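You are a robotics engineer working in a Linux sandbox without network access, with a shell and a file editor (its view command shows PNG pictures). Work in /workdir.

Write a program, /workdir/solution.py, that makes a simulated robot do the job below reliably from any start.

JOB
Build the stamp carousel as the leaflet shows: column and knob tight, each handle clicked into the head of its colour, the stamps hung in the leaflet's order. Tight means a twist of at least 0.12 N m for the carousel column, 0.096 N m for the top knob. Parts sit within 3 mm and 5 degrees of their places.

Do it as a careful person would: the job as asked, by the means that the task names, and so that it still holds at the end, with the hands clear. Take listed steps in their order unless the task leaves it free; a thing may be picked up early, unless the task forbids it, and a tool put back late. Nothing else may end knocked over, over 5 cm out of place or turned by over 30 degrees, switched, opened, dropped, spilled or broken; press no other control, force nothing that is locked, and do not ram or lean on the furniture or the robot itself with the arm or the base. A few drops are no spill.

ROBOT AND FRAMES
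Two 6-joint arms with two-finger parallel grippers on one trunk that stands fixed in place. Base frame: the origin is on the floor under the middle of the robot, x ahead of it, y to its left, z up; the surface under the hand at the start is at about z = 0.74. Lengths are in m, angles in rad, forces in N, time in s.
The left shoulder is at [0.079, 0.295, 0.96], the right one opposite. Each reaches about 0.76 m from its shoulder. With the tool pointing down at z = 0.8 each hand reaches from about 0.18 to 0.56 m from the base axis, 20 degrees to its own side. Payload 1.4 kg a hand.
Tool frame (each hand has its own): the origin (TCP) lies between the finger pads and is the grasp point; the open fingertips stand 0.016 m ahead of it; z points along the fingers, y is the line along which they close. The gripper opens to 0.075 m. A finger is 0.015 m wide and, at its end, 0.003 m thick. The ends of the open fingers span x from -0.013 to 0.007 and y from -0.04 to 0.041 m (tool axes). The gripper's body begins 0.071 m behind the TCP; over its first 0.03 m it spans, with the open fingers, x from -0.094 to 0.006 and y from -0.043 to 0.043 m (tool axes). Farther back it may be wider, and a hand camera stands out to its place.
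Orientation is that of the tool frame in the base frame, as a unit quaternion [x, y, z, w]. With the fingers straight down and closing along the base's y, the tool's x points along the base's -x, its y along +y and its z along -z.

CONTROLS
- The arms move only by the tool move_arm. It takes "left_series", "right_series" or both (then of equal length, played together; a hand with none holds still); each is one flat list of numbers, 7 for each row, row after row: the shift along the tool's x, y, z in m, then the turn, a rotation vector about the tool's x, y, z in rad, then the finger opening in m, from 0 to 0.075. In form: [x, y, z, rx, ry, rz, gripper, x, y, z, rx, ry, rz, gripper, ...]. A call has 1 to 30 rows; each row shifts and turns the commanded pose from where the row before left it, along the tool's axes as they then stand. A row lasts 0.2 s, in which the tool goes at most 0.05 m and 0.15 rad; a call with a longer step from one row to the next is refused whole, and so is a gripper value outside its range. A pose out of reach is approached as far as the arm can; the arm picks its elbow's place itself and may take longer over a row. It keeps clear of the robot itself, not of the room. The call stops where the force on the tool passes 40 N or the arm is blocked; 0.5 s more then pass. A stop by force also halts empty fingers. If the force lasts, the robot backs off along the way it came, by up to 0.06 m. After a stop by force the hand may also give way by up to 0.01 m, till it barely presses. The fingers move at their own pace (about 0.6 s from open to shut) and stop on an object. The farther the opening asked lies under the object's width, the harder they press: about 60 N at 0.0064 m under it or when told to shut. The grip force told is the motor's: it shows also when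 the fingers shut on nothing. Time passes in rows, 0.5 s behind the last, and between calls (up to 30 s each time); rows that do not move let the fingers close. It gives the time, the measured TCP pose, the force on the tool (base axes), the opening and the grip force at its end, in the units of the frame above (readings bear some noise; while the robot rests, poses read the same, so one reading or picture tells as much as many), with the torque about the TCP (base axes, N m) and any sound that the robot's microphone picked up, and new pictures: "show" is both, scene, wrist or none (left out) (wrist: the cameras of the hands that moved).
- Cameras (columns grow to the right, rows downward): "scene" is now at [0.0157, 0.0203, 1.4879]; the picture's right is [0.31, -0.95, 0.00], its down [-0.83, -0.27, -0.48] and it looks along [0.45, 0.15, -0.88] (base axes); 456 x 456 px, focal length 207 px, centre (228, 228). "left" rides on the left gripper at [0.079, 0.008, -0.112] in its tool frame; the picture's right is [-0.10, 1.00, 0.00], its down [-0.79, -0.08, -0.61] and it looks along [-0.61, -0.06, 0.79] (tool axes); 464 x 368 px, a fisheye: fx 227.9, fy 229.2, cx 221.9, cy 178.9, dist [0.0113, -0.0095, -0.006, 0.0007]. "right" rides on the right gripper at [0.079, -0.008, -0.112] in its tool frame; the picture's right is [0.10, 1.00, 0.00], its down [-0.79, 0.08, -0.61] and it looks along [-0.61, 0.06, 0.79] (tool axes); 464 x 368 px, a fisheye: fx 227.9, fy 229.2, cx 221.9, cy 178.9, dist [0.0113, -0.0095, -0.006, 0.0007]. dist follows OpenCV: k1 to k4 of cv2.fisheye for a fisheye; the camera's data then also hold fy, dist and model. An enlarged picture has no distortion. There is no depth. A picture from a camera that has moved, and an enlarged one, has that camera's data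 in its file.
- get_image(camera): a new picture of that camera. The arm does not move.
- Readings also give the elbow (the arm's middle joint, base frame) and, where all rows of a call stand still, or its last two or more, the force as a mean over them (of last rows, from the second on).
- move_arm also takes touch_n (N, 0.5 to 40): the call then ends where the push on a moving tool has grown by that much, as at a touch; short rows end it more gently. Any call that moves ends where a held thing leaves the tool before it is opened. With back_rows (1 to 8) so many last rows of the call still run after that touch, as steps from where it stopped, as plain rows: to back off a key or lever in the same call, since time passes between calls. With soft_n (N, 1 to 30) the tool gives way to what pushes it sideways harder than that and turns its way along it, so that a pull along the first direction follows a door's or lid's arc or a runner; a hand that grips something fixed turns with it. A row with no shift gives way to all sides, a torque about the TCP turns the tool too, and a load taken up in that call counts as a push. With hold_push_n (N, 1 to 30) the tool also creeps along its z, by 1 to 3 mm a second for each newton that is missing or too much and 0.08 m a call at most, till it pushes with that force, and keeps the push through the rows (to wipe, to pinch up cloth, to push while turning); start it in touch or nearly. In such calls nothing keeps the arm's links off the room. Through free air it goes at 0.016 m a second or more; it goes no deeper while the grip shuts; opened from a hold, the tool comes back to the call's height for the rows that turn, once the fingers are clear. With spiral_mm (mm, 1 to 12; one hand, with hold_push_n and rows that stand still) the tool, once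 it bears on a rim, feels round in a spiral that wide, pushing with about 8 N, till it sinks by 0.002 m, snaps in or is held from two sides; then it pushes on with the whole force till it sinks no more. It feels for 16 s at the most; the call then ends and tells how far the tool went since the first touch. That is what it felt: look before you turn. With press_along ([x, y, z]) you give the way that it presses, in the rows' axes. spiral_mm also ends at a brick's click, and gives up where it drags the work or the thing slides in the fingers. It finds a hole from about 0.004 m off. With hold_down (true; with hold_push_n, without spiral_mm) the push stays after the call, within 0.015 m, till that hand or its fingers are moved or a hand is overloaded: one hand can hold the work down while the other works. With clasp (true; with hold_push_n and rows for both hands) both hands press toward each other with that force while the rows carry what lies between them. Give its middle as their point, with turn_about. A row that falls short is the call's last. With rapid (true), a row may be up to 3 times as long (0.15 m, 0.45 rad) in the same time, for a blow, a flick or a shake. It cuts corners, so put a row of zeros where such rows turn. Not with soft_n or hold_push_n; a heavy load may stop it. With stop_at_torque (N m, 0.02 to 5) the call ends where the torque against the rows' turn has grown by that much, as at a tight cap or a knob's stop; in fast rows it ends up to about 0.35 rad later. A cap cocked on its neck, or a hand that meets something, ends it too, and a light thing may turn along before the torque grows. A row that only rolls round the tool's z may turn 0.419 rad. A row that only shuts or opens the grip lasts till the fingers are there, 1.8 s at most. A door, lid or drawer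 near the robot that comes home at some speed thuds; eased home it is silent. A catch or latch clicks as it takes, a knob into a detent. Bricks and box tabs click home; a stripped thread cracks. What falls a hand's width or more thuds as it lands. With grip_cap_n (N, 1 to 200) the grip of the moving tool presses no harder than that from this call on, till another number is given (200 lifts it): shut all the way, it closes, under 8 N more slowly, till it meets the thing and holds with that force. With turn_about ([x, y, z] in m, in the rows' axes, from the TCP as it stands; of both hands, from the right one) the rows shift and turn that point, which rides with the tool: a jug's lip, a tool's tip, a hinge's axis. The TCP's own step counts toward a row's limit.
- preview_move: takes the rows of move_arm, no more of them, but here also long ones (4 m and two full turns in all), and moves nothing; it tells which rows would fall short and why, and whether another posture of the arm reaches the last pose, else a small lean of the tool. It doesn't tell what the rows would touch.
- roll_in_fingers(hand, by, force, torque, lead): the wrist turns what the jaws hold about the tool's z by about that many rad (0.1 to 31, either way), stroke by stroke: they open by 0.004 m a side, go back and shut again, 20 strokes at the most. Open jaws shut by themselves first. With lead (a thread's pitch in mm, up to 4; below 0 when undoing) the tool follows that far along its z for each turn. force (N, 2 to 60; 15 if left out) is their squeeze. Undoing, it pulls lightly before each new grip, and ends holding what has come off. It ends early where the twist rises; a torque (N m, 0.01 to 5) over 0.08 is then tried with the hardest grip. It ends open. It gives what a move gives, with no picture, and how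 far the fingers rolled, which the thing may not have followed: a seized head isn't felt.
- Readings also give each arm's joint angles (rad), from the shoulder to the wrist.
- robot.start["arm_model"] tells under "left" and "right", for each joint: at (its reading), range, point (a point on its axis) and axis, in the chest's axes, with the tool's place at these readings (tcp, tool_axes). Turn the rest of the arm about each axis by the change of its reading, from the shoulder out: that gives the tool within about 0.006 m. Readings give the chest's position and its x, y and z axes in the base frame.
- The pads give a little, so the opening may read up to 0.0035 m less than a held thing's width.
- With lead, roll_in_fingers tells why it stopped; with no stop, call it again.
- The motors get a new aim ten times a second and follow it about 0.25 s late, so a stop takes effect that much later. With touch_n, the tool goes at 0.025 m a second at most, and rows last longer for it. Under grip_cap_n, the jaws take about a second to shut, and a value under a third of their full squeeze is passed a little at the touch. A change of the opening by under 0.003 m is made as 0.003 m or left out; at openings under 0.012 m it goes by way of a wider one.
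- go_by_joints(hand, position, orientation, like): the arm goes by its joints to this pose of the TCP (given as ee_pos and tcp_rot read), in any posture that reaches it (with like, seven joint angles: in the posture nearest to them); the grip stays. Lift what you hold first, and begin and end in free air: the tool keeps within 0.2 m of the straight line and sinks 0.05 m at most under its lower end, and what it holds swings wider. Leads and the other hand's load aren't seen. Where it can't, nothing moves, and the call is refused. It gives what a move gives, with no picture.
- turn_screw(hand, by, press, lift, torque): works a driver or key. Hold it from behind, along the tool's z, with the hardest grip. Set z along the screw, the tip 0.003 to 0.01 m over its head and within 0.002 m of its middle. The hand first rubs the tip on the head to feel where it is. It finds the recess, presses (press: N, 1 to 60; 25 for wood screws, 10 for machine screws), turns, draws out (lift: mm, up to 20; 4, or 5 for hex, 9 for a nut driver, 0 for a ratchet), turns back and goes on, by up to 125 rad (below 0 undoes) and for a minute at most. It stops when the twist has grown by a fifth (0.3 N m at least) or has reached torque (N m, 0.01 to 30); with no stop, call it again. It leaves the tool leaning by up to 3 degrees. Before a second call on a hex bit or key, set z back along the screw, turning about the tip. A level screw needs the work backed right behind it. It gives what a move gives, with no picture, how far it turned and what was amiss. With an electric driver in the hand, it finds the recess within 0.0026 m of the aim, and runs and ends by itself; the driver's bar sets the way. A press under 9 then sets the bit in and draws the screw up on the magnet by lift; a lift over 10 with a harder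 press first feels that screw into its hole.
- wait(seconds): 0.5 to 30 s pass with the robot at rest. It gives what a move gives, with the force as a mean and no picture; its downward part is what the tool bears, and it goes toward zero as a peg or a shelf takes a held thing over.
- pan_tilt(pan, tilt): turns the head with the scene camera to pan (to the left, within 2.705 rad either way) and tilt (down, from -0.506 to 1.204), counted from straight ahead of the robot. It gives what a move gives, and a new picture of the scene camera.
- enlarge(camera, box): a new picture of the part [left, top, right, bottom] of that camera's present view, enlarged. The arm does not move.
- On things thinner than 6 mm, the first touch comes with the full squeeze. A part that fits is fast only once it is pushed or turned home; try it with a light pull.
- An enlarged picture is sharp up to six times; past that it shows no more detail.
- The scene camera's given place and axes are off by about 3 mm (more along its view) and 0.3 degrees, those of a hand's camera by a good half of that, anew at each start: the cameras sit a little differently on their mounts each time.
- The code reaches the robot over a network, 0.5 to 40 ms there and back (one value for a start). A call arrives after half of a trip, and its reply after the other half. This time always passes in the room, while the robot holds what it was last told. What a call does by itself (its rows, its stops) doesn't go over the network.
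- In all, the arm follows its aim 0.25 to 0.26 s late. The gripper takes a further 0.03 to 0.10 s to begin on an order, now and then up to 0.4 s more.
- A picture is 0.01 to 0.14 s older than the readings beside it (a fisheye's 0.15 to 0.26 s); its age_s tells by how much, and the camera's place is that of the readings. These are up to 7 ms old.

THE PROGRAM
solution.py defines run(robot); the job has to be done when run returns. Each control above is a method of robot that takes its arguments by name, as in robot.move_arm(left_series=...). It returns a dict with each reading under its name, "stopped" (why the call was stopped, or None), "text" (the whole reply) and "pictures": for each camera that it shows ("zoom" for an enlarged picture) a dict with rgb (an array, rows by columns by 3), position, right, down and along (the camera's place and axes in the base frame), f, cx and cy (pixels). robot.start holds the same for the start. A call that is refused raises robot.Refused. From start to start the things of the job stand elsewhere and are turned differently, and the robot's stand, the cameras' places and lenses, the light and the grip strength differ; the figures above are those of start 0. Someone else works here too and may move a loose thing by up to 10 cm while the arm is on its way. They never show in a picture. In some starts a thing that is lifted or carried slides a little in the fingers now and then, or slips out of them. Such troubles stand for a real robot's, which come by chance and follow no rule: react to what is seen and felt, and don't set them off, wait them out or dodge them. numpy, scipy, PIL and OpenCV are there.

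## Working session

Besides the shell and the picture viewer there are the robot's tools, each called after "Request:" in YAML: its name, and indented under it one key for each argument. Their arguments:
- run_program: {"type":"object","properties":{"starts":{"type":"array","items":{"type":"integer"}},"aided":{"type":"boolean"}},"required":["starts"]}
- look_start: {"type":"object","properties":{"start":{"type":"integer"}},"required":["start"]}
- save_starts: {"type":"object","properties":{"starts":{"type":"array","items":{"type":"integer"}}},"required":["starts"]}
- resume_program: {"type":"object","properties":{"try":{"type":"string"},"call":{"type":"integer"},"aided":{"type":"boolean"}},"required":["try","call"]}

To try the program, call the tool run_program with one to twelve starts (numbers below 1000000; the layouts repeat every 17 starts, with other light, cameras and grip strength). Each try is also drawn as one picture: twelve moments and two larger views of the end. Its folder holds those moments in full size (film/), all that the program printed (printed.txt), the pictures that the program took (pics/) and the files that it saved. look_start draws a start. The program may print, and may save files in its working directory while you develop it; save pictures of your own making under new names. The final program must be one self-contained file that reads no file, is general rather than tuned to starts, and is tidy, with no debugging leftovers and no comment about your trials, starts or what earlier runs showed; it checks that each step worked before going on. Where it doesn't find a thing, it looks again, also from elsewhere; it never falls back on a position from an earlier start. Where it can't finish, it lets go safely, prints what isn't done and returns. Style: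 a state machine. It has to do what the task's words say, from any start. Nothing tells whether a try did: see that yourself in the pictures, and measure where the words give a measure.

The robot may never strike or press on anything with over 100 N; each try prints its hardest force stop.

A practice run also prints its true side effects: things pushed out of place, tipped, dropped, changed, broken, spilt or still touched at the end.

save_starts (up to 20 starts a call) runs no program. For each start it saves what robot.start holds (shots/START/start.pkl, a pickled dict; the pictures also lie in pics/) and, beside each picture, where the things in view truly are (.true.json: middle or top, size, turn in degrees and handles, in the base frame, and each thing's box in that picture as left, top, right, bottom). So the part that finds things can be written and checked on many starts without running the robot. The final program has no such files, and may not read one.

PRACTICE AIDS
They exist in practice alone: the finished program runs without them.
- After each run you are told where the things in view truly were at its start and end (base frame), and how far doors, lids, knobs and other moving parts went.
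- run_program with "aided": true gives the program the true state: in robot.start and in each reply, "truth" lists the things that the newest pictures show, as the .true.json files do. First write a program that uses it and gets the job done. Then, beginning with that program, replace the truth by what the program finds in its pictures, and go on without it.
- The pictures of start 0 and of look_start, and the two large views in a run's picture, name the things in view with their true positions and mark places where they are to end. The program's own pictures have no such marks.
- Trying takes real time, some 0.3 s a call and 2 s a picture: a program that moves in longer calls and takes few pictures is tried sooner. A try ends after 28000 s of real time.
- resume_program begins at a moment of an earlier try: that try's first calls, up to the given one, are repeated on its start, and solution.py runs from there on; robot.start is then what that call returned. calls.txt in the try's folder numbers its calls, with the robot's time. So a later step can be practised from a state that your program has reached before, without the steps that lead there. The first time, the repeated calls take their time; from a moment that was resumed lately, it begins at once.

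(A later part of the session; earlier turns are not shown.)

```bash
cd /workdir; ls dev dev/src; wc -l dev/src/*.py; ls runs | tail -5
```

```text
dev:
__pycache__
build.py
calb.py
colb.py
colb2.py
dbg.py
ds.py
dv.py
exp.py
hand.py
kin.py
kin0.py
lay.py
lib.py
pl.py
rect.py
shapefit.py
shapes.py
src
t.py
t2.py
t3.py
vis.py

dev/src:
10_geometry.py
15_shapes.py
20_vision.py
25_finding.py
30_arm.py
35_planning.py
40_hands.py
  188 dev/src/10_geometry.py
  181 dev/src/15_shapes.py
  258 dev/src/20_vision.py
  137 dev/src/25_finding.py
  193 dev/src/30_arm.py
  186 dev/src/35_planning.py
  240 dev/src/40_hands.py
 1383 total
019_start0
020_start0
021_start0
022_start0
023_start0
```

```bash
cd /workdir/dev; cat src/10_geometry.py src/15_shapes.py src/30_arm.py
```

```text
from functools import cached_property

import cv2
import numpy as np
from scipy.spatial.transform import Rotation as Rot

TABLE = 0.74
UP = np.array([0.0, 0.0, 1.0])


# ---------------------------------------------------------------- geometry

def norm(v):
    return np.linalg.norm(v, axis=-1)


def unit(v):
    v = np.asarray(v, float)
    return v / np.maximum(norm(v), 1e-12)[..., None]


def flat(v):
    return np.asarray(v, float) * [1, 1, 0]


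def bearing(angle):
    return np.stack([np.cos(angle), np.sin(angle), 0 * np.asarray(angle, float)], -1)


def rot(v):
    return Rot.from_rotvec(v).as_matrix()


def rotvec(R):
    return Rot.from_matrix(R).as_rotvec()


def pose(R=np.eye(3), p=(0, 0, 0)):
    R, p = np.asarray(R), np.asarray(p)
    T = np.zeros(np.broadcast_shapes(R.shape[:-2], p.shape[:-1]) + (4, 4))
    T[..., :3, :3], T[..., :3, 3], T[..., 3, 3] = R, p, 1
    return T


def inv(T):
    R = np.swapaxes(T[..., :3, :3], -1, -2)
    return pose(R, -(R @ T[..., :3, 3:])[..., 0])


def carry(T, P):
    return np.asarray(P) @ T[:3, :3].T + T[:3, 3]


def shifted(T, by):
    return pose(p=by) @ T


def moved(T, twist, about):
    """T after a shift (twist[:3]) and a turn (twist[3:]) about a point."""
    R = rot(twist[3:])
    return pose(R, about + twist[:3] - R @ about) @ T


def turned(T, turn, about):
    return moved(T, np.r_[0, 0, 0, turn], about)


def swing(a, b):
    """The least turn that takes direction a to direction b."""
    axis = np.cross(a, b)
    return unit(axis) * np.arctan2(norm(axis), a @ b)


def slant(T):
    return np.arccos(np.clip(T[2, 2], -1, 1))


def slide(A, B, about=(0, 0, 0), step=0.01):
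    """Poses from A to B, with a point (in their own frame) on a straight line."""
    turn = rotvec(B[:3, :3] @ A[:3, :3].T)
    p, q = carry(A, about), carry(B, about)
    count = int(max(norm(q - p) / step, norm(turn) / (8 * step))) + 1
    return np.array([moved(A, np.r_[q - p, turn] * t, p) for t in np.arange(1, count + 1) / count])


# ---------------------------------------------------------------- kinematics

SHOULDER = {'left': np.array([0.06, 0.3, 0.96]), 'right': np.array([0.06, -0.3, 0.96])}
UPPER, FORE, FORE_BEND = 0.264, np.hypot(0.245, 0.06), np.arctan2(0.06, 0.245)
WRIST, HAND = 0.074, np.array([0.044, 0.0, 0.1663])
LOWEST = np.array([-2.5, -1.536, 0.42, -1.536, -1.536, -2.059])
HIGHEST = np.array([2.5, 2.059, 3.054, 1.536, 1.536, 2.059])


def chain(side, a):
    """Tool pose, and a point and the axis of each joint, for joint angles of shape (..., 6)."""
    a = np.asarray(a, float)
    out, across = bearing(a[..., 0]), bearing(a[..., 0] + np.pi / 2)
    a2, a3, a4, a5, a6 = (a[..., j, None] for j in range(1, 6))

    def ray(angle):
        return np.sin(angle) * out + np.cos(angle) * UP

    shoulder = SHOULDER[side] + 0.02 * out
    elbow = shoulder + UPPER * ray(a2)
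    wrist = elbow + FORE * ray(a2 + a3 - FORE_BEND)
    u, k = ray(a2 + a3 + a4), ray(a2 + a3 + a4 - np.pi / 2)
    centre = wrist + WRIST * u
    z = np.cos(a5) * u + np.sin(a5) * across
    x = -np.cos(a6) * k - np.sin(a6) * (np.cos(a5) * across - np.sin(a5) * u)
    R = np.stack([x, np.cross(z, x), z], -1)
    points = np.stack([SHOULDER[side] + 0 * out, shoulder, elbow, wrist, centre, centre], -2)
    return pose(R, centre + R @ HAND), points, np.stack([UP + 0 * out, across, across, across, k, -z], -2)


def jacobian(side, a, point=None):
    T, points, axes = chain(side, a)
    return np.vstack([np.cross(axes, (T[:3, 3] if point is None else point) - points).T, axes.T])


def inverse_chain(side, T):
    """Elbow-up joint angles for tool poses of shape (..., 4, 4); NaN where out of reach."""
    x, z = T[..., :3, 0], T[..., :3, 2]
    d = T[..., :3, 3] - T[..., :3, :3] @ HAND - SHOULDER[side]
    a1 = np.arctan2(d[..., 1], d[..., 0])
    out, across = bearing(a1), bearing(a1 + np.pi / 2)
    a5 = np.arcsin(np.clip((z * across).sum(-1), -1, 1))
    pitch = np.arctan2((z * out).sum(-1), z[..., 2]) % (2 * np.pi)
    s, c = np.sin(pitch), np.cos(pitch)
    r, h = (d * out).sum(-1) - 0.02 - WRIST * s, d[..., 2] - WRIST * c
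    cosine = (r * r + h * h - UPPER ** 2 - FORE ** 2) / (2 * UPPER * FORE)
    bend = np.arccos(np.where(np.abs(cosine) <= 1, cosine, np.nan))
    a2 = np.arctan2(r, h) - np.arctan2(FORE * np.sin(bend), UPPER + FORE * cosine)
    xo, xa, xu = (x * out).sum(-1), (x * across).sum(-1), x[..., 2]
    a6 = np.arctan2(np.sin(a5) * (s * xo + c * xu) - np.cos(a5) * xa, c * xo - s * xu)
    return np.stack([a1, a2, bend + FORE_BEND, pitch - a2 - bend - FORE_BEND, a5, a6], -1)


def gravity_load(side, a):
    """Rough torque of the arm's own weight at each joint."""
    T, p, axes = chain(side, a)
    centres = np.array([(p[1] + p[2]) / 2, (p[2] + p[3]) / 2, (p[3] + p[4]) / 2, p[4], carry(T, [-0.04, 0, -0.08])])
    beyond = np.array([1.3, 1.0, 0.45, 0.35, 0.7]) * 9.81 * (np.arange(1, 6) >= np.arange(6)[:, None])
    return (np.cross(beyond @ centres - beyond.sum(1)[:, None] * p, -UP) * axes).sum(1)


def read_joints(side, reply):
    """Motor angles, sharpened by the finer readings of the tool and the elbow."""
    s, q = (1 if side == 'right' else -1), reply[side + '_joint angles']
    q = np.array([s * q[0], q[1], q[3], q[4], s * (np.pi / 2 - q[5]), -s * q[6]])
    T, points, axes = chain(side, q)
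    J, elbow = jacobian(side, q), np.zeros((3, 6))
    elbow[:, :2] = np.cross(axes[:2], points[2] - points[:2]).T
    turn = rotvec(Rot.from_quat(reply[side + '_tcp_rot']).as_matrix() @ T[:3, :3].T)
    A = np.vstack([7 * J[:3], J[3:], 7 * elbow, np.eye(6)])
    b = np.r_[7 * (reply[side + '_ee_pos'] - T[:3, 3]), turn, 7 * (reply[side + '_elbow'] - points[2]), np.zeros(6)]
    return q + np.linalg.lstsq(A, b, rcond=None)[0]


def camera_mount(side):
    s = 1 if side == 'left' else -1
    right, along = unit([-0.0975 * s, 0.9952, 0]), np.array([-0.6094, -0.0597 * s, 0.7906])
    along = unit(along - right * (right @ along))
    return pose(np.column_stack([right, np.cross(along, right), along]), [0.079, 0.0077 * s, -0.1127])


def tool_axes(heading, lean=0.0):
    """Tool pointing down, its camera on the side away from the heading, its tip leaning to the heading."""
    heading, lean = np.broadcast_arrays(np.asarray(heading, float), np.asarray(lean, float))
    y = bearing(heading + np.pi / 2)
    z = np.sin(lean)[..., None] * bearing(heading) - np.cos(lean)[..., None] * UP
    return np.stack([np.cross(y, z), y, z], -1)


# Slices through a finger: z, x of its front and back edge, y of its inner and outer face.
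FINGER = np.array([(16, 4, -6, 0, 2.5), (5, 5, -12, 0, 4.5), (-10, 5, -21, 0, 8), (-33, 6, -49, 1, 19),
                   (-50, 6, -84, 2, 27), (-62, 6, -97, 2, 29)]) / 1000


def hand_blocks(opening):
    """The hand as convex blocks of corner points, in the tool frame."""
    blocks = [np.array([(x, y, z) for x in (0.006, -0.097) for y in (-0.055, 0.055) for z in (-0.06, -0.085)])]
    for s in (1, -1):
        rings = [[(x, s * (opening / 2 + y), z) for x in (x0, x1) for y in (y0, y1)] for z, x0, x1, y0, y1 in FINGER]
        blocks += [np.array(a + b) for a, b in zip(rings, rings[1:])]
    return blocks


# ---------------------------------------------------------------- shapes of the parts

def strokes(lines, step):
    """Points and tangents along straight lines given by their ends."""
    P, D = [np.zeros((0, 3))], [np.zeros((0, 3))]
    for a, b in np.asarray(lines, float):
        count = int(np.clip(norm(b - a) / step, 0, 40))
        P.append(a + (b - a) * ((np.arange(count) + 0.5) / max(count, 1))[:, None])
        D.append(np.tile(unit(b - a), (count, 1)))
    return np.vstack(P), np.vstack(D)


class Round:
    """A solid of revolution about z. Its outline runs from bottom to top; all sizes are given in mm.

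    rims are the mouths of holes (facing up or down) and steps, bulb is the height of its thickest place, tilts are the ways it can rest."""

    CELL, ROOM = 0.0005, 0.04

    def __init__(self, outline, rims=(), bulb=0, tilts=(0,)):
        self.outline = np.array(outline, float) / 1000
        self.rims = np.array(rims, float).reshape(-1, 3) / [1000, 1000, 1]
        self.bulb, self.tilts = bulb / 1000 * UP, np.radians(tilts)
        self.length, self.radius = self.outline[-1, 1], self.outline[:, 0].max()
        self.middle, self.size = UP * self.length / 2, np.hypot(self.radius, self.length / 2)
        step = np.diff(self.outline, axis=0)
        self.sides, self.normals = norm(step), unit(np.c_[step[:, 1], -step[:, 0]])
        self.levels = self.outline[:, 1] + np.arange(len(self.outline)) * 1e-9
        cells = np.stack(np.meshgrid(np.arange(0, self.radius + self.ROOM, self.CELL),
                                     np.arange(-self.ROOM, self.length + self.ROOM, self.CELL), indexing='ij'), -1)
        off = cells[:, :, None] - self.outline[:-1]
        off -= step * np.clip((off * step).sum(-1) / self.sides ** 2, 0, 1)[..., None]
        self.field = norm(off).min(-1) * np.where(cells[..., 0] < self.radius_at(cells[..., 1]), -1, 1)

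    def radius_at(self, z):
        return np.interp(z, self.levels, self.outline[:, 0], left=-1, right=-1)

    def distance(self, P):
        cell = np.stack([np.hypot(P[..., 0], P[..., 1]), P[..., 2] + self.ROOM], -1) / self.CELL
        kept = np.clip(cell, 0, np.array(self.field.shape) - 1)
        index = kept.round().astype(int)
        return self.field[index[..., 0], index[..., 1]] + norm(cell - kept) * self.CELL * 0.8

    def resting(self, tilt, yaw, floor=TABLE):
        """Its pose at rest with the bulb over the origin; yaw is the way that its bottom end points."""
        T = pose(rot(UP * yaw) @ rot([0, -tilt, 0]))
        return shifted(T, UP * (floor - self.lowest(T)) - flat(carry(T, self.bulb)))

    def lowest(self, T):
        r, z = self.outline.T
        return T[2, 3] + np.min(z * T[2, 2] - r * np.hypot(T[2, 0], T[2, 1]))

    def blocks(self):
        """Convex blocks of corner points that make up the solid."""
        ring = bearing(np.linspace(0, 2 * np.pi, 32, endpoint=False))
        rings = [r * ring + z * UP for r, z in self.outline[1:-1]]
        return [np.vstack(pair) for pair in zip(rings, rings[1:])]

    def skin(self, step=0.005):
        P = strokes([(r0 * bearing(0) + z0 * UP, r1 * bearing(0) + z1 * UP)
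                     for (r0, z0), (r1, z1) in zip(self.outline, self.outline[1:])], step)[0][:, ::2]
        return np.vstack([r * bearing(np.linspace(0, 2 * np.pi, int(4 + 3 * r / step) * 2, endpoint=False)) + z * UP
                          for r, z in np.vstack([P, self.outline[1:-1]])])

    def hides(self, P, eye, margin=0.0):
        """Whether the solid lies between the eye and each point (own frame)."""
        way = unit(eye - P)
        nearest = ((self.middle - P) * way).sum(1)
        lo, hi = np.maximum(nearest - self.size, 0.0008), nearest + self.size
        tried = (hi > lo) & (norm(P + nearest[:, None] * way - self.middle) < self.size + margin)
        t = lo[tried, None] + (hi - lo)[tried, None] * np.linspace(0, 1, 64) ** 1.5
        Q = P[tried, None] + t[..., None] * way[tried, None]
        tried[tried] = (np.hypot(Q[..., 0], Q[..., 1]) < self.radius_at(Q[..., 2]) + margin).any(1)
        return tried

    def edges(self, eye, step):
        """Points and tangents of the edges seen from the eye (own frame); the solid lies to their right."""
        P, D = [], []
        er, ea = np.hypot(eye[0], eye[1]), np.arctan2(eye[1], eye[0])

        def circle(r):
            return ea + np.linspace(0, 2 * np.pi, int(np.clip(2 * np.pi * r / step, 12, 140)), endpoint=False)

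        def add(r, z, a, out, upright=False):
            P.append(np.c_[r * np.cos(a), r * np.sin(a), z + 0 * a])
            along = out[0] * UP - out[1] * bearing(a) if upright else bearing(a + np.pi / 2)
            D.append(along * np.sign((np.cross(along, out[0] * bearing(a) + out[1] * UP) * (eye - P[-1])).sum(1))[:, None])

        for i, (r, z) in enumerate(self.outline[1:-1], 1):
            n0, n1 = self.normals[i - 1], self.normals[i]
            a = circle(r)
            w0, w1 = ((n[0] * (er * np.cos(a - ea) - r) + n[1] * (eye[2] - z)) * side / norm(eye)
                      for n, side in zip((n0, n1), self.sides[i - 1:]))
            if n0[0] * n1[1] - n0[1] * n1[0] > 0:
                add(r, z, a[(w0 * w1 < 0) | (np.minimum(w0, w1) > step) & (n0 @ n1 < 0.35)], n0 + n1)
        for i, n in enumerate(self.normals):
            (r0, z0), (r1, z1) = self.outline[i:i + 2]
            c = (r0 - n[1] * (eye[2] - z0) / n[0]) / max(er, 1e-9) if n[0] > 0.05 else 2
            count = int(self.sides[i] / step * np.hypot(er, 1e-9) / norm(eye))
            if abs(c) < 1 and count:
                t = (np.arange(count) + 0.5) / count
                for side in (1, -1):
                    add(r0 + t * (r1 - r0), z0 + t * (z1 - z0), ea + side * np.arccos(c) + 0 * t, n, True)
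        for r, z, facing in self.rims:
            if not facing or (eye[2] - z) * facing > 0.15 * er:
                add(r, z, circle(r), (-1, 0) if facing else (0, 1))
        P, D = np.vstack(P), np.vstack(D)
        seen = ~self.hides(P, eye, -0.0001)
        return P[seen], D[seen]


class Wheel(Round):
    """The disc with its hub and its six slots, the first of them along x."""

    SLOT = np.array([(79.5, -9.5, 0), (76, -6.2, 0), (52, -6.2, 0), (52, 6.2, 0), (76, 6.2, 0), (79.5, 9.5, 0)]) / 1000
    THICK = 0.004

    def edges(self, eye, step):
        P, D = super().edges(eye, step)
        keep = (np.hypot(P[:, 0], P[:, 1]) < 0.07) | (np.cos(6 * np.arctan2(P[:, 1], P[:, 0])) < 0.7)
        lines = []
        for k in range(6):
            corners = self.SLOT @ rot(UP * k * np.pi / 3).T
            for a, b in zip(corners, corners[1:]):
                faces = np.cross(b - a, UP) @ (eye - a) > 0
                lines.append(np.array([a, b]) + UP * self.THICK * (faces != (eye[2] > 0)))
        Q, E = strokes(lines, step)
        seen = ~self.hides(Q + UP * 0.005, eye)
        return np.vstack([P[keep], Q[seen]]), np.vstack([D[keep], E[seen]])


class Slab:
    """A box centred over its origin, with ellipses (x, y and half axes) marked on its top; sizes in mm."""

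    def __init__(self, size, marks):
        self.half, self.marks = np.array(size) / 2000, np.array(marks) / 1000
        self.middle, self.size = self.half * UP, norm(self.half)
        self.bulb = self.middle

    def distance(self, P):
        out = np.abs(P - self.middle) - self.half
        return norm(np.maximum(out, 0)) + np.minimum(out.max(-1), 0)

    def blocks(self):
        return [self.middle + self.half * [(x, y, z) for x in (1, -1) for y in (1, -1) for z in (1, -1)]]

    def hides(self, P, eye, margin=0.0):
        t = (self.middle + np.array([self.half, -self.half])[:, None] - P) / (unit(eye - P) + 1e-12)
        return t.max(0).min(1) > np.maximum(t.min(0).max(1), 0.0008)

    def edges(self, eye, step):
        lines, seen = [], eye - self.middle
        for along in range(3):
            i, j = (along + 1) % 3, (along + 2) % 3
            for si, sj in ((1, 1), (1, -1), (-1, 1), (-1, -1)):
                wi = (si * seen[i] - self.half[i]) / norm(seen) * 2 * self.half[j]
                wj = (sj * seen[j] - self.half[j]) / norm(seen) * 2 * self.half[i]
                if wi * wj < 0 or min(wi, wj) > step:
                    corner = np.zeros((2, 3))
                    corner[:, i], corner[:, j], corner[:, along] = si, sj, (1, -1)
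                    lines.append(self.middle + self.half * corner)
        P, D = strokes(lines, step)
        for x, y, a, b in self.marks if seen[2] > 0 else ():
            t = np.linspace(0, 2 * np.pi, int(np.clip(6 * a / step, 8, 40)), endpoint=False)
            P = np.vstack([P, bearing(t) * [a, b, 0] + [x, y, 2 * self.half[2]]])
            D = np.vstack([D, unit(bearing(t + np.pi / 2) * [a, b, 0])])
        return P, D


HEAD = Round([(0, 0), (14, 0), (14, 1.5), (15, 1.5), (15, 23.7), (0, 23.7)], [(4.5, 23.7, 1)], 12, (0, 90))
HANDLE = Round([(0, 0), (2.6, 0), (3.8, 1.4), (3.8, 10), (8.7, 10), (8.7, 13.8), (4.9, 13.8), (4.9, 40), (10.7, 40),
                (13, 46), (13, 57.5), (8.2, 62), (0, 64.8)], (), 51.5, (83.1,))
COLUMN = Round([(0, 0), (15, 0), (15, 14), (9, 20), (9, 95), (5, 95), (5, 129.3), (4.4, 130), (2.7, 130), (2.7, 141),
                (1.9, 142), (0, 142)], [(4.5, 0, -1), (15, 14, 0), (9, 20, 0), (9, 95, 0)], 60, (94.2,))
KNOB = Round([(0, 0), (9.6, 0), (9.6, 14), (14, 14), (14.7, 15.2), (14.7, 26.3), (12.7, 28), (0, 28)], (), 18)
COLLAR = Round([(0, 0), (11.9, 0), (11.9, 11), (0, 11)], [(5.5, 11, 1), (5.5, 0, -1)], 5.5)
FOOT = Round([(0, 0), (55.5, 0), (55.5, 11.7), (54.8, 12.7), (53, 13.3), (14, 22), (3.9, 22), (3.9, 32), (3, 34), (0, 34)])
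WHEEL = Wheel([(0, 0), (80, 0), (80, 4), (14, 4), (14, 24), (0, 24)], [(5.5, 24, 1)])
BLOCK = Slab((110, 180, 16), [(x, y, 4.5, 4.5) for x in (31, -31) for y in (65, 0, -65)])
LEAFLET = Slab((300, 422, 2), [(68, 164, 22, 36), (-106, -119.5, 34, 34)])
LEAFLET_LEAN = 0.534
# ---------------------------------------------------------------- one arm

class Setback(Exception):
    """A step did not go as meant; the job looks round and takes it up again."""


STIFFNESS = np.array([80, 80, 80, 12, 10, 10])


class Calibration:
    """How the true arm differs from its readings, learnt from sightings by the hand camera.

    A joint has an offset, sags under the arm's weight, gives under its motor's pull (the aim less the reading),
    and has play."""

    BASE, MOUNT, OFFSET, SAG, GIVE, PLAY = (slice(6 * k, 6 * k + 6) for k in range(6))
    USUAL = np.r_[np.zeros(18), 0, 0, 0, 3, 2, 0, -250, -90, -40, -150, -180, -150, 1.5, 0, 0, 1.5, 1.2, 1] / 1000
    SPREAD = np.r_[20, 20, 20, 25, 25, 25, 1.5, 1.5, 1.5, 3, 3, 3, 30, 40, 40, 60, 60, 60,
                   0.1, 1.5, 2, 5, 5, 3, 70, 40, 30, 60, 60, 60, 0.5, 0.1, 0.1, 1.5, 1.5, 1.5] / 1000

    def __init__(self, side):
        self.side, self.sightings = side, []
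        self.use(self.USUAL.copy())

    def use(self, x):
        self.x = x
        self.base = moved(np.eye(4), x[self.BASE], SHOULDER[self.side])
        self.mount = camera_mount(self.side) @ moved(np.eye(4), x[self.MOUNT], np.zeros(3))

    def causes(self, q, pull):
        load = gravity_load(self.side, q)
        return np.array([np.ones(6), load, pull, np.tanh((load / STIFFNESS - pull) / [0.0015, 1, 1, 0.005, 0.005, 0.005])])

    def error(self, causes):
        return (self.x[12:].reshape(4, 6) * causes).sum(0)

    def learn(self, q, pull, camera, info):
        floor = np.diag(np.repeat([0.0004, 0.0015], 3) ** 2)
        info = np.linalg.inv(np.linalg.inv(info + np.eye(6)) + floor)
        self.sightings = self.sightings[:10] + self.sightings[10:][-30:] + [(q, self.causes(q, pull), camera, info)]
        for _ in range(4 if len(self.sightings) < 10 else 1):
            H = np.diag(self.SPREAD ** -2.0)
            b = H @ (self.USUAL - self.x)
            for q, causes, camera, info in self.sightings:
                a = q + self.error(causes)
                own = chain(self.side, a)[0] @ self.mount
                T = self.base @ own
                Jq = np.kron(np.eye(2), self.base[:3, :3]) @ jacobian(self.side, a, own[:3, 3])
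                Jb = np.eye(6)
                Jb[:3, 3:] = np.cross(np.eye(3), T[:3, 3] - SHOULDER[self.side]).T
                J = np.hstack([Jb, np.kron(np.eye(2), T[:3, :3]), *(Jq * cause for cause in causes)])
                miss = np.r_[camera[:3, 3] - T[:3, 3], rotvec(camera[:3, :3] @ T[:3, :3].T)]
                W = info / (1 + miss @ info @ miss / 30)
                H, b = H + J.T @ W @ J, b + J.T @ W @ miss
            self.use(self.x + np.linalg.solve(H, b))


class Arm:
    """Moves one arm in true joint angles (a), making up for its friction and its calibration."""

    LEAST_STEP = np.array([1.0, 7.0, 4.0, 3.0, 3.0, 2.0]) / 1000
    RESTING_PULL = np.array([0.5, 0, 0, 0, 0.3, 0.3])

    def __init__(self, robot, side):
        self.robot, self.side, self.cal = robot, side, Calibration(side)
        self.lead = np.array([[11.5, 20, 12, 11, 14, 14], [-11.5, -27, -13, -14, -14, -14]]) / 1000
        self.take_readings(robot.start)
        self.aim, self.grip, self.weight = self.q, min(self.opening, 0.075), 0.0

    def take_readings(self, reply):
        self.q, self.opening, self.reply = read_joints(self.side, reply), reply[self.side + '_opening'], reply

    @property
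    def a(self):
        return self.q + self.cal.error(self.cal.causes(self.q, self.aim - self.q))

    @property
    def T(self):
        return self.pose_at(self.a)

    @property
    def camera(self):
        return self.T @ self.cal.mount

    def pose_at(self, a):
        return self.cal.base @ chain(self.side, a)[0]

    def room_to_move(self, a):
        q = a - self.cal.x[Calibration.OFFSET]
        return np.minimum(q - LOWEST, HIGHEST - q)

    def joints_for(self, T, spare=0.035):
        a = inverse_chain(self.side, inv(self.cal.base) @ T)
        return np.where(np.all(self.room_to_move(a) > spare, -1)[..., None], a, np.nan)

    def send(self, aims, grip, **options):
        """Command the motors through these angles, splitting steps too long for a row."""
        rows, now = [], self.aim
        for aim in aims:
            aim = np.clip(aim, LOWEST - [0, 0, 0.08, 0, 0, 0] + 0.004, HIGHEST - 0.004)
            for count in range(1, 40):
                T = chain(self.side, np.linspace(now, aim, count + 1))[0]
                steps = inv(T[:-1]) @ T[1:]
                shift, turn = steps[:, :3, 3], rotvec(steps[:, :3, :3])
                if norm(shift).max() < 0.048 and norm(turn).max() < 0.145:
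                    break
            rows += list(np.c_[shift, turn, [grip] * count])
            now = aim
        self.aim, self.grip = now, grip
        for first in range(0, len(rows), 30):
            series = [float(v) for v in np.ravel(rows[first:first + 30])]
            reply = self.robot.move_arm(**{self.side + '_series': series}, **options)
            if reply['stopped']:
                self.take_readings(reply)
                self.reset_aim()
                raise Setback('the %s arm stopped: %s' % (self.side, reply['stopped']))
        return reply

    def reset_aim(self):
        """Set the commanded pose to where the arm is."""
        T = chain(self.side, self.q)[0]
        self.aim = self.q
        self.take_readings(self.robot.go_by_joints(hand=self.side, position=T[:3, 3].tolist(),
                                                   orientation=Rot.from_matrix(T[:3, :3]).as_quat().tolist()))

    def aim_for(self, a, force):
        """The aims that hold these true angles, friction apart, while the tool gives a force."""
        pull = jacobian(self.side, a)[:3].T @ (force + self.weight * UP) / STIFFNESS
        return a + pull - self.cal.error(self.cal.causes(a - self.cal.x[Calibration.OFFSET], pull))

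    def follow(self, path, grip=None, force=(0, 0, 0), dwell=2, **options):
        """Lead each motor past its friction along true joint angles. Gives what each fell short by, and its last run."""
        rest = self.lead.mean(0) + self.RESTING_PULL * np.ptp(self.lead, axis=0) / 2
        aims, lead, now, run = [], rest, self.a, np.zeros(6)
        for a in path:
            step = np.where(np.abs(a - now) > 0.0007, a - now, 0)
            lead = np.where(step > 0, self.lead[0], np.where(step < 0, self.lead[1], lead))
            now, run = now + step, np.where(step * run < 0, 0, run) + step
            aims.append(self.aim_for(now, force) + lead)
        aims += [aims[-1]] * dwell + [aims[-1] - lead + rest]
        self.take_readings(self.send(aims, self.grip if grip is None else grip, **options))
        return now - self.a, run

    def move(self, path, grip=None, least=0.008, **options):
        """Follow a path through free air, and learn the friction from what it falls short by."""
        short, run = self.follow(path, grip, **options)
        change = 0.5 * np.clip(short, -0.008, 0.008)
        self.lead = np.array([np.clip(self.lead[0] + change * (run > least), 0.003, 0.045),
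                              np.clip(self.lead[1] + change * (run < -least), -0.05, -0.003)])
        if np.abs(short).max() > 0.1:
            self.reset_aim()
            raise Setback('the %s arm did not get to where it was sent' % self.side)

    def line(self, T, about=(0, 0, 0), step=0.006):
        """Joint angles on a straight way to the tool pose T."""
        path = self.joints_for(slide(self.T, T, about, step), 0.0)
        if np.isnan(path).any():
            raise Setback('a straight move is out of reach of the %s arm' % self.side)
        return path

    def settle(self, T, about=(0, 0, 0), within=0.0006, tries=5):
        """Bring a point of the tool over its place in T by small steps of as few joints as will do."""
        scale, lead = np.array([1, 1, 0.35, 0.04, 0.04, 0.02]), self.lead
        for left in range(tries, -1, -1):
            now = self.T
            miss = scale * np.r_[carry(T, about) - carry(now, about), rotvec(T[:3, :3] @ now[:3, :3].T)]
            if not left or norm(miss[:3]) < within and norm(miss[3:]) < 0.001:
                break
            a = self.a
            J = scale[:, None] * (np.kron(np.eye(2), self.cal.base[:3, :3]) @
                                  jacobian(self.side, a, carry(chain(self.side, a)[0], about)))
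            steps = []
            for used in (np.arange(1, 64)[:, None] >> np.arange(6)) & 1:
                step = np.linalg.lstsq(J * used, miss, rcond=None)[0] * used
                doubt = used * (0.001 + np.maximum(self.LEAST_STEP - np.abs(step), 0))
                steps.append((np.sum((J @ step - miss) ** 2) + np.sum((J * doubt) ** 2), step))
            self.move([a + min(steps, key=lambda entry: entry[0])[1]], least=0.001)
        self.lead = lead
        return norm(miss[:3]) < 1.5 * within

    def paced(self, corners, step=0.035, turn=0.12):
        """Joint angles for each row through the corners, easing in and out."""
        corners = np.array([self.a, *corners])
        fine = np.concatenate([corners[:1]] + [np.linspace(a, b, 9)[1:] for a, b in zip(corners, corners[1:])])
        T = chain(self.side, fine)[0]
        steps = inv(T[:-1]) @ T[1:]
        time = np.r_[0, np.cumsum(np.maximum(norm(steps[:, :3, 3]) / step, norm(rotvec(steps[:, :3, :3])) / turn) + 1e-9)]
        t = np.linspace(0, 1, int(time[-1] * 1.2) + 3)[1:]
        t = time[-1] * (t - 0.8 * np.sin(2 * np.pi * t) / (2 * np.pi) * np.abs(1 - 2 * t))
        return np.stack([np.interp(t, time, fine[:, j]) for j in range(6)], 1)

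    def set_grip(self, opening, **options):
        self.take_readings(self.send([self.aim] * 2, opening, **options))
```

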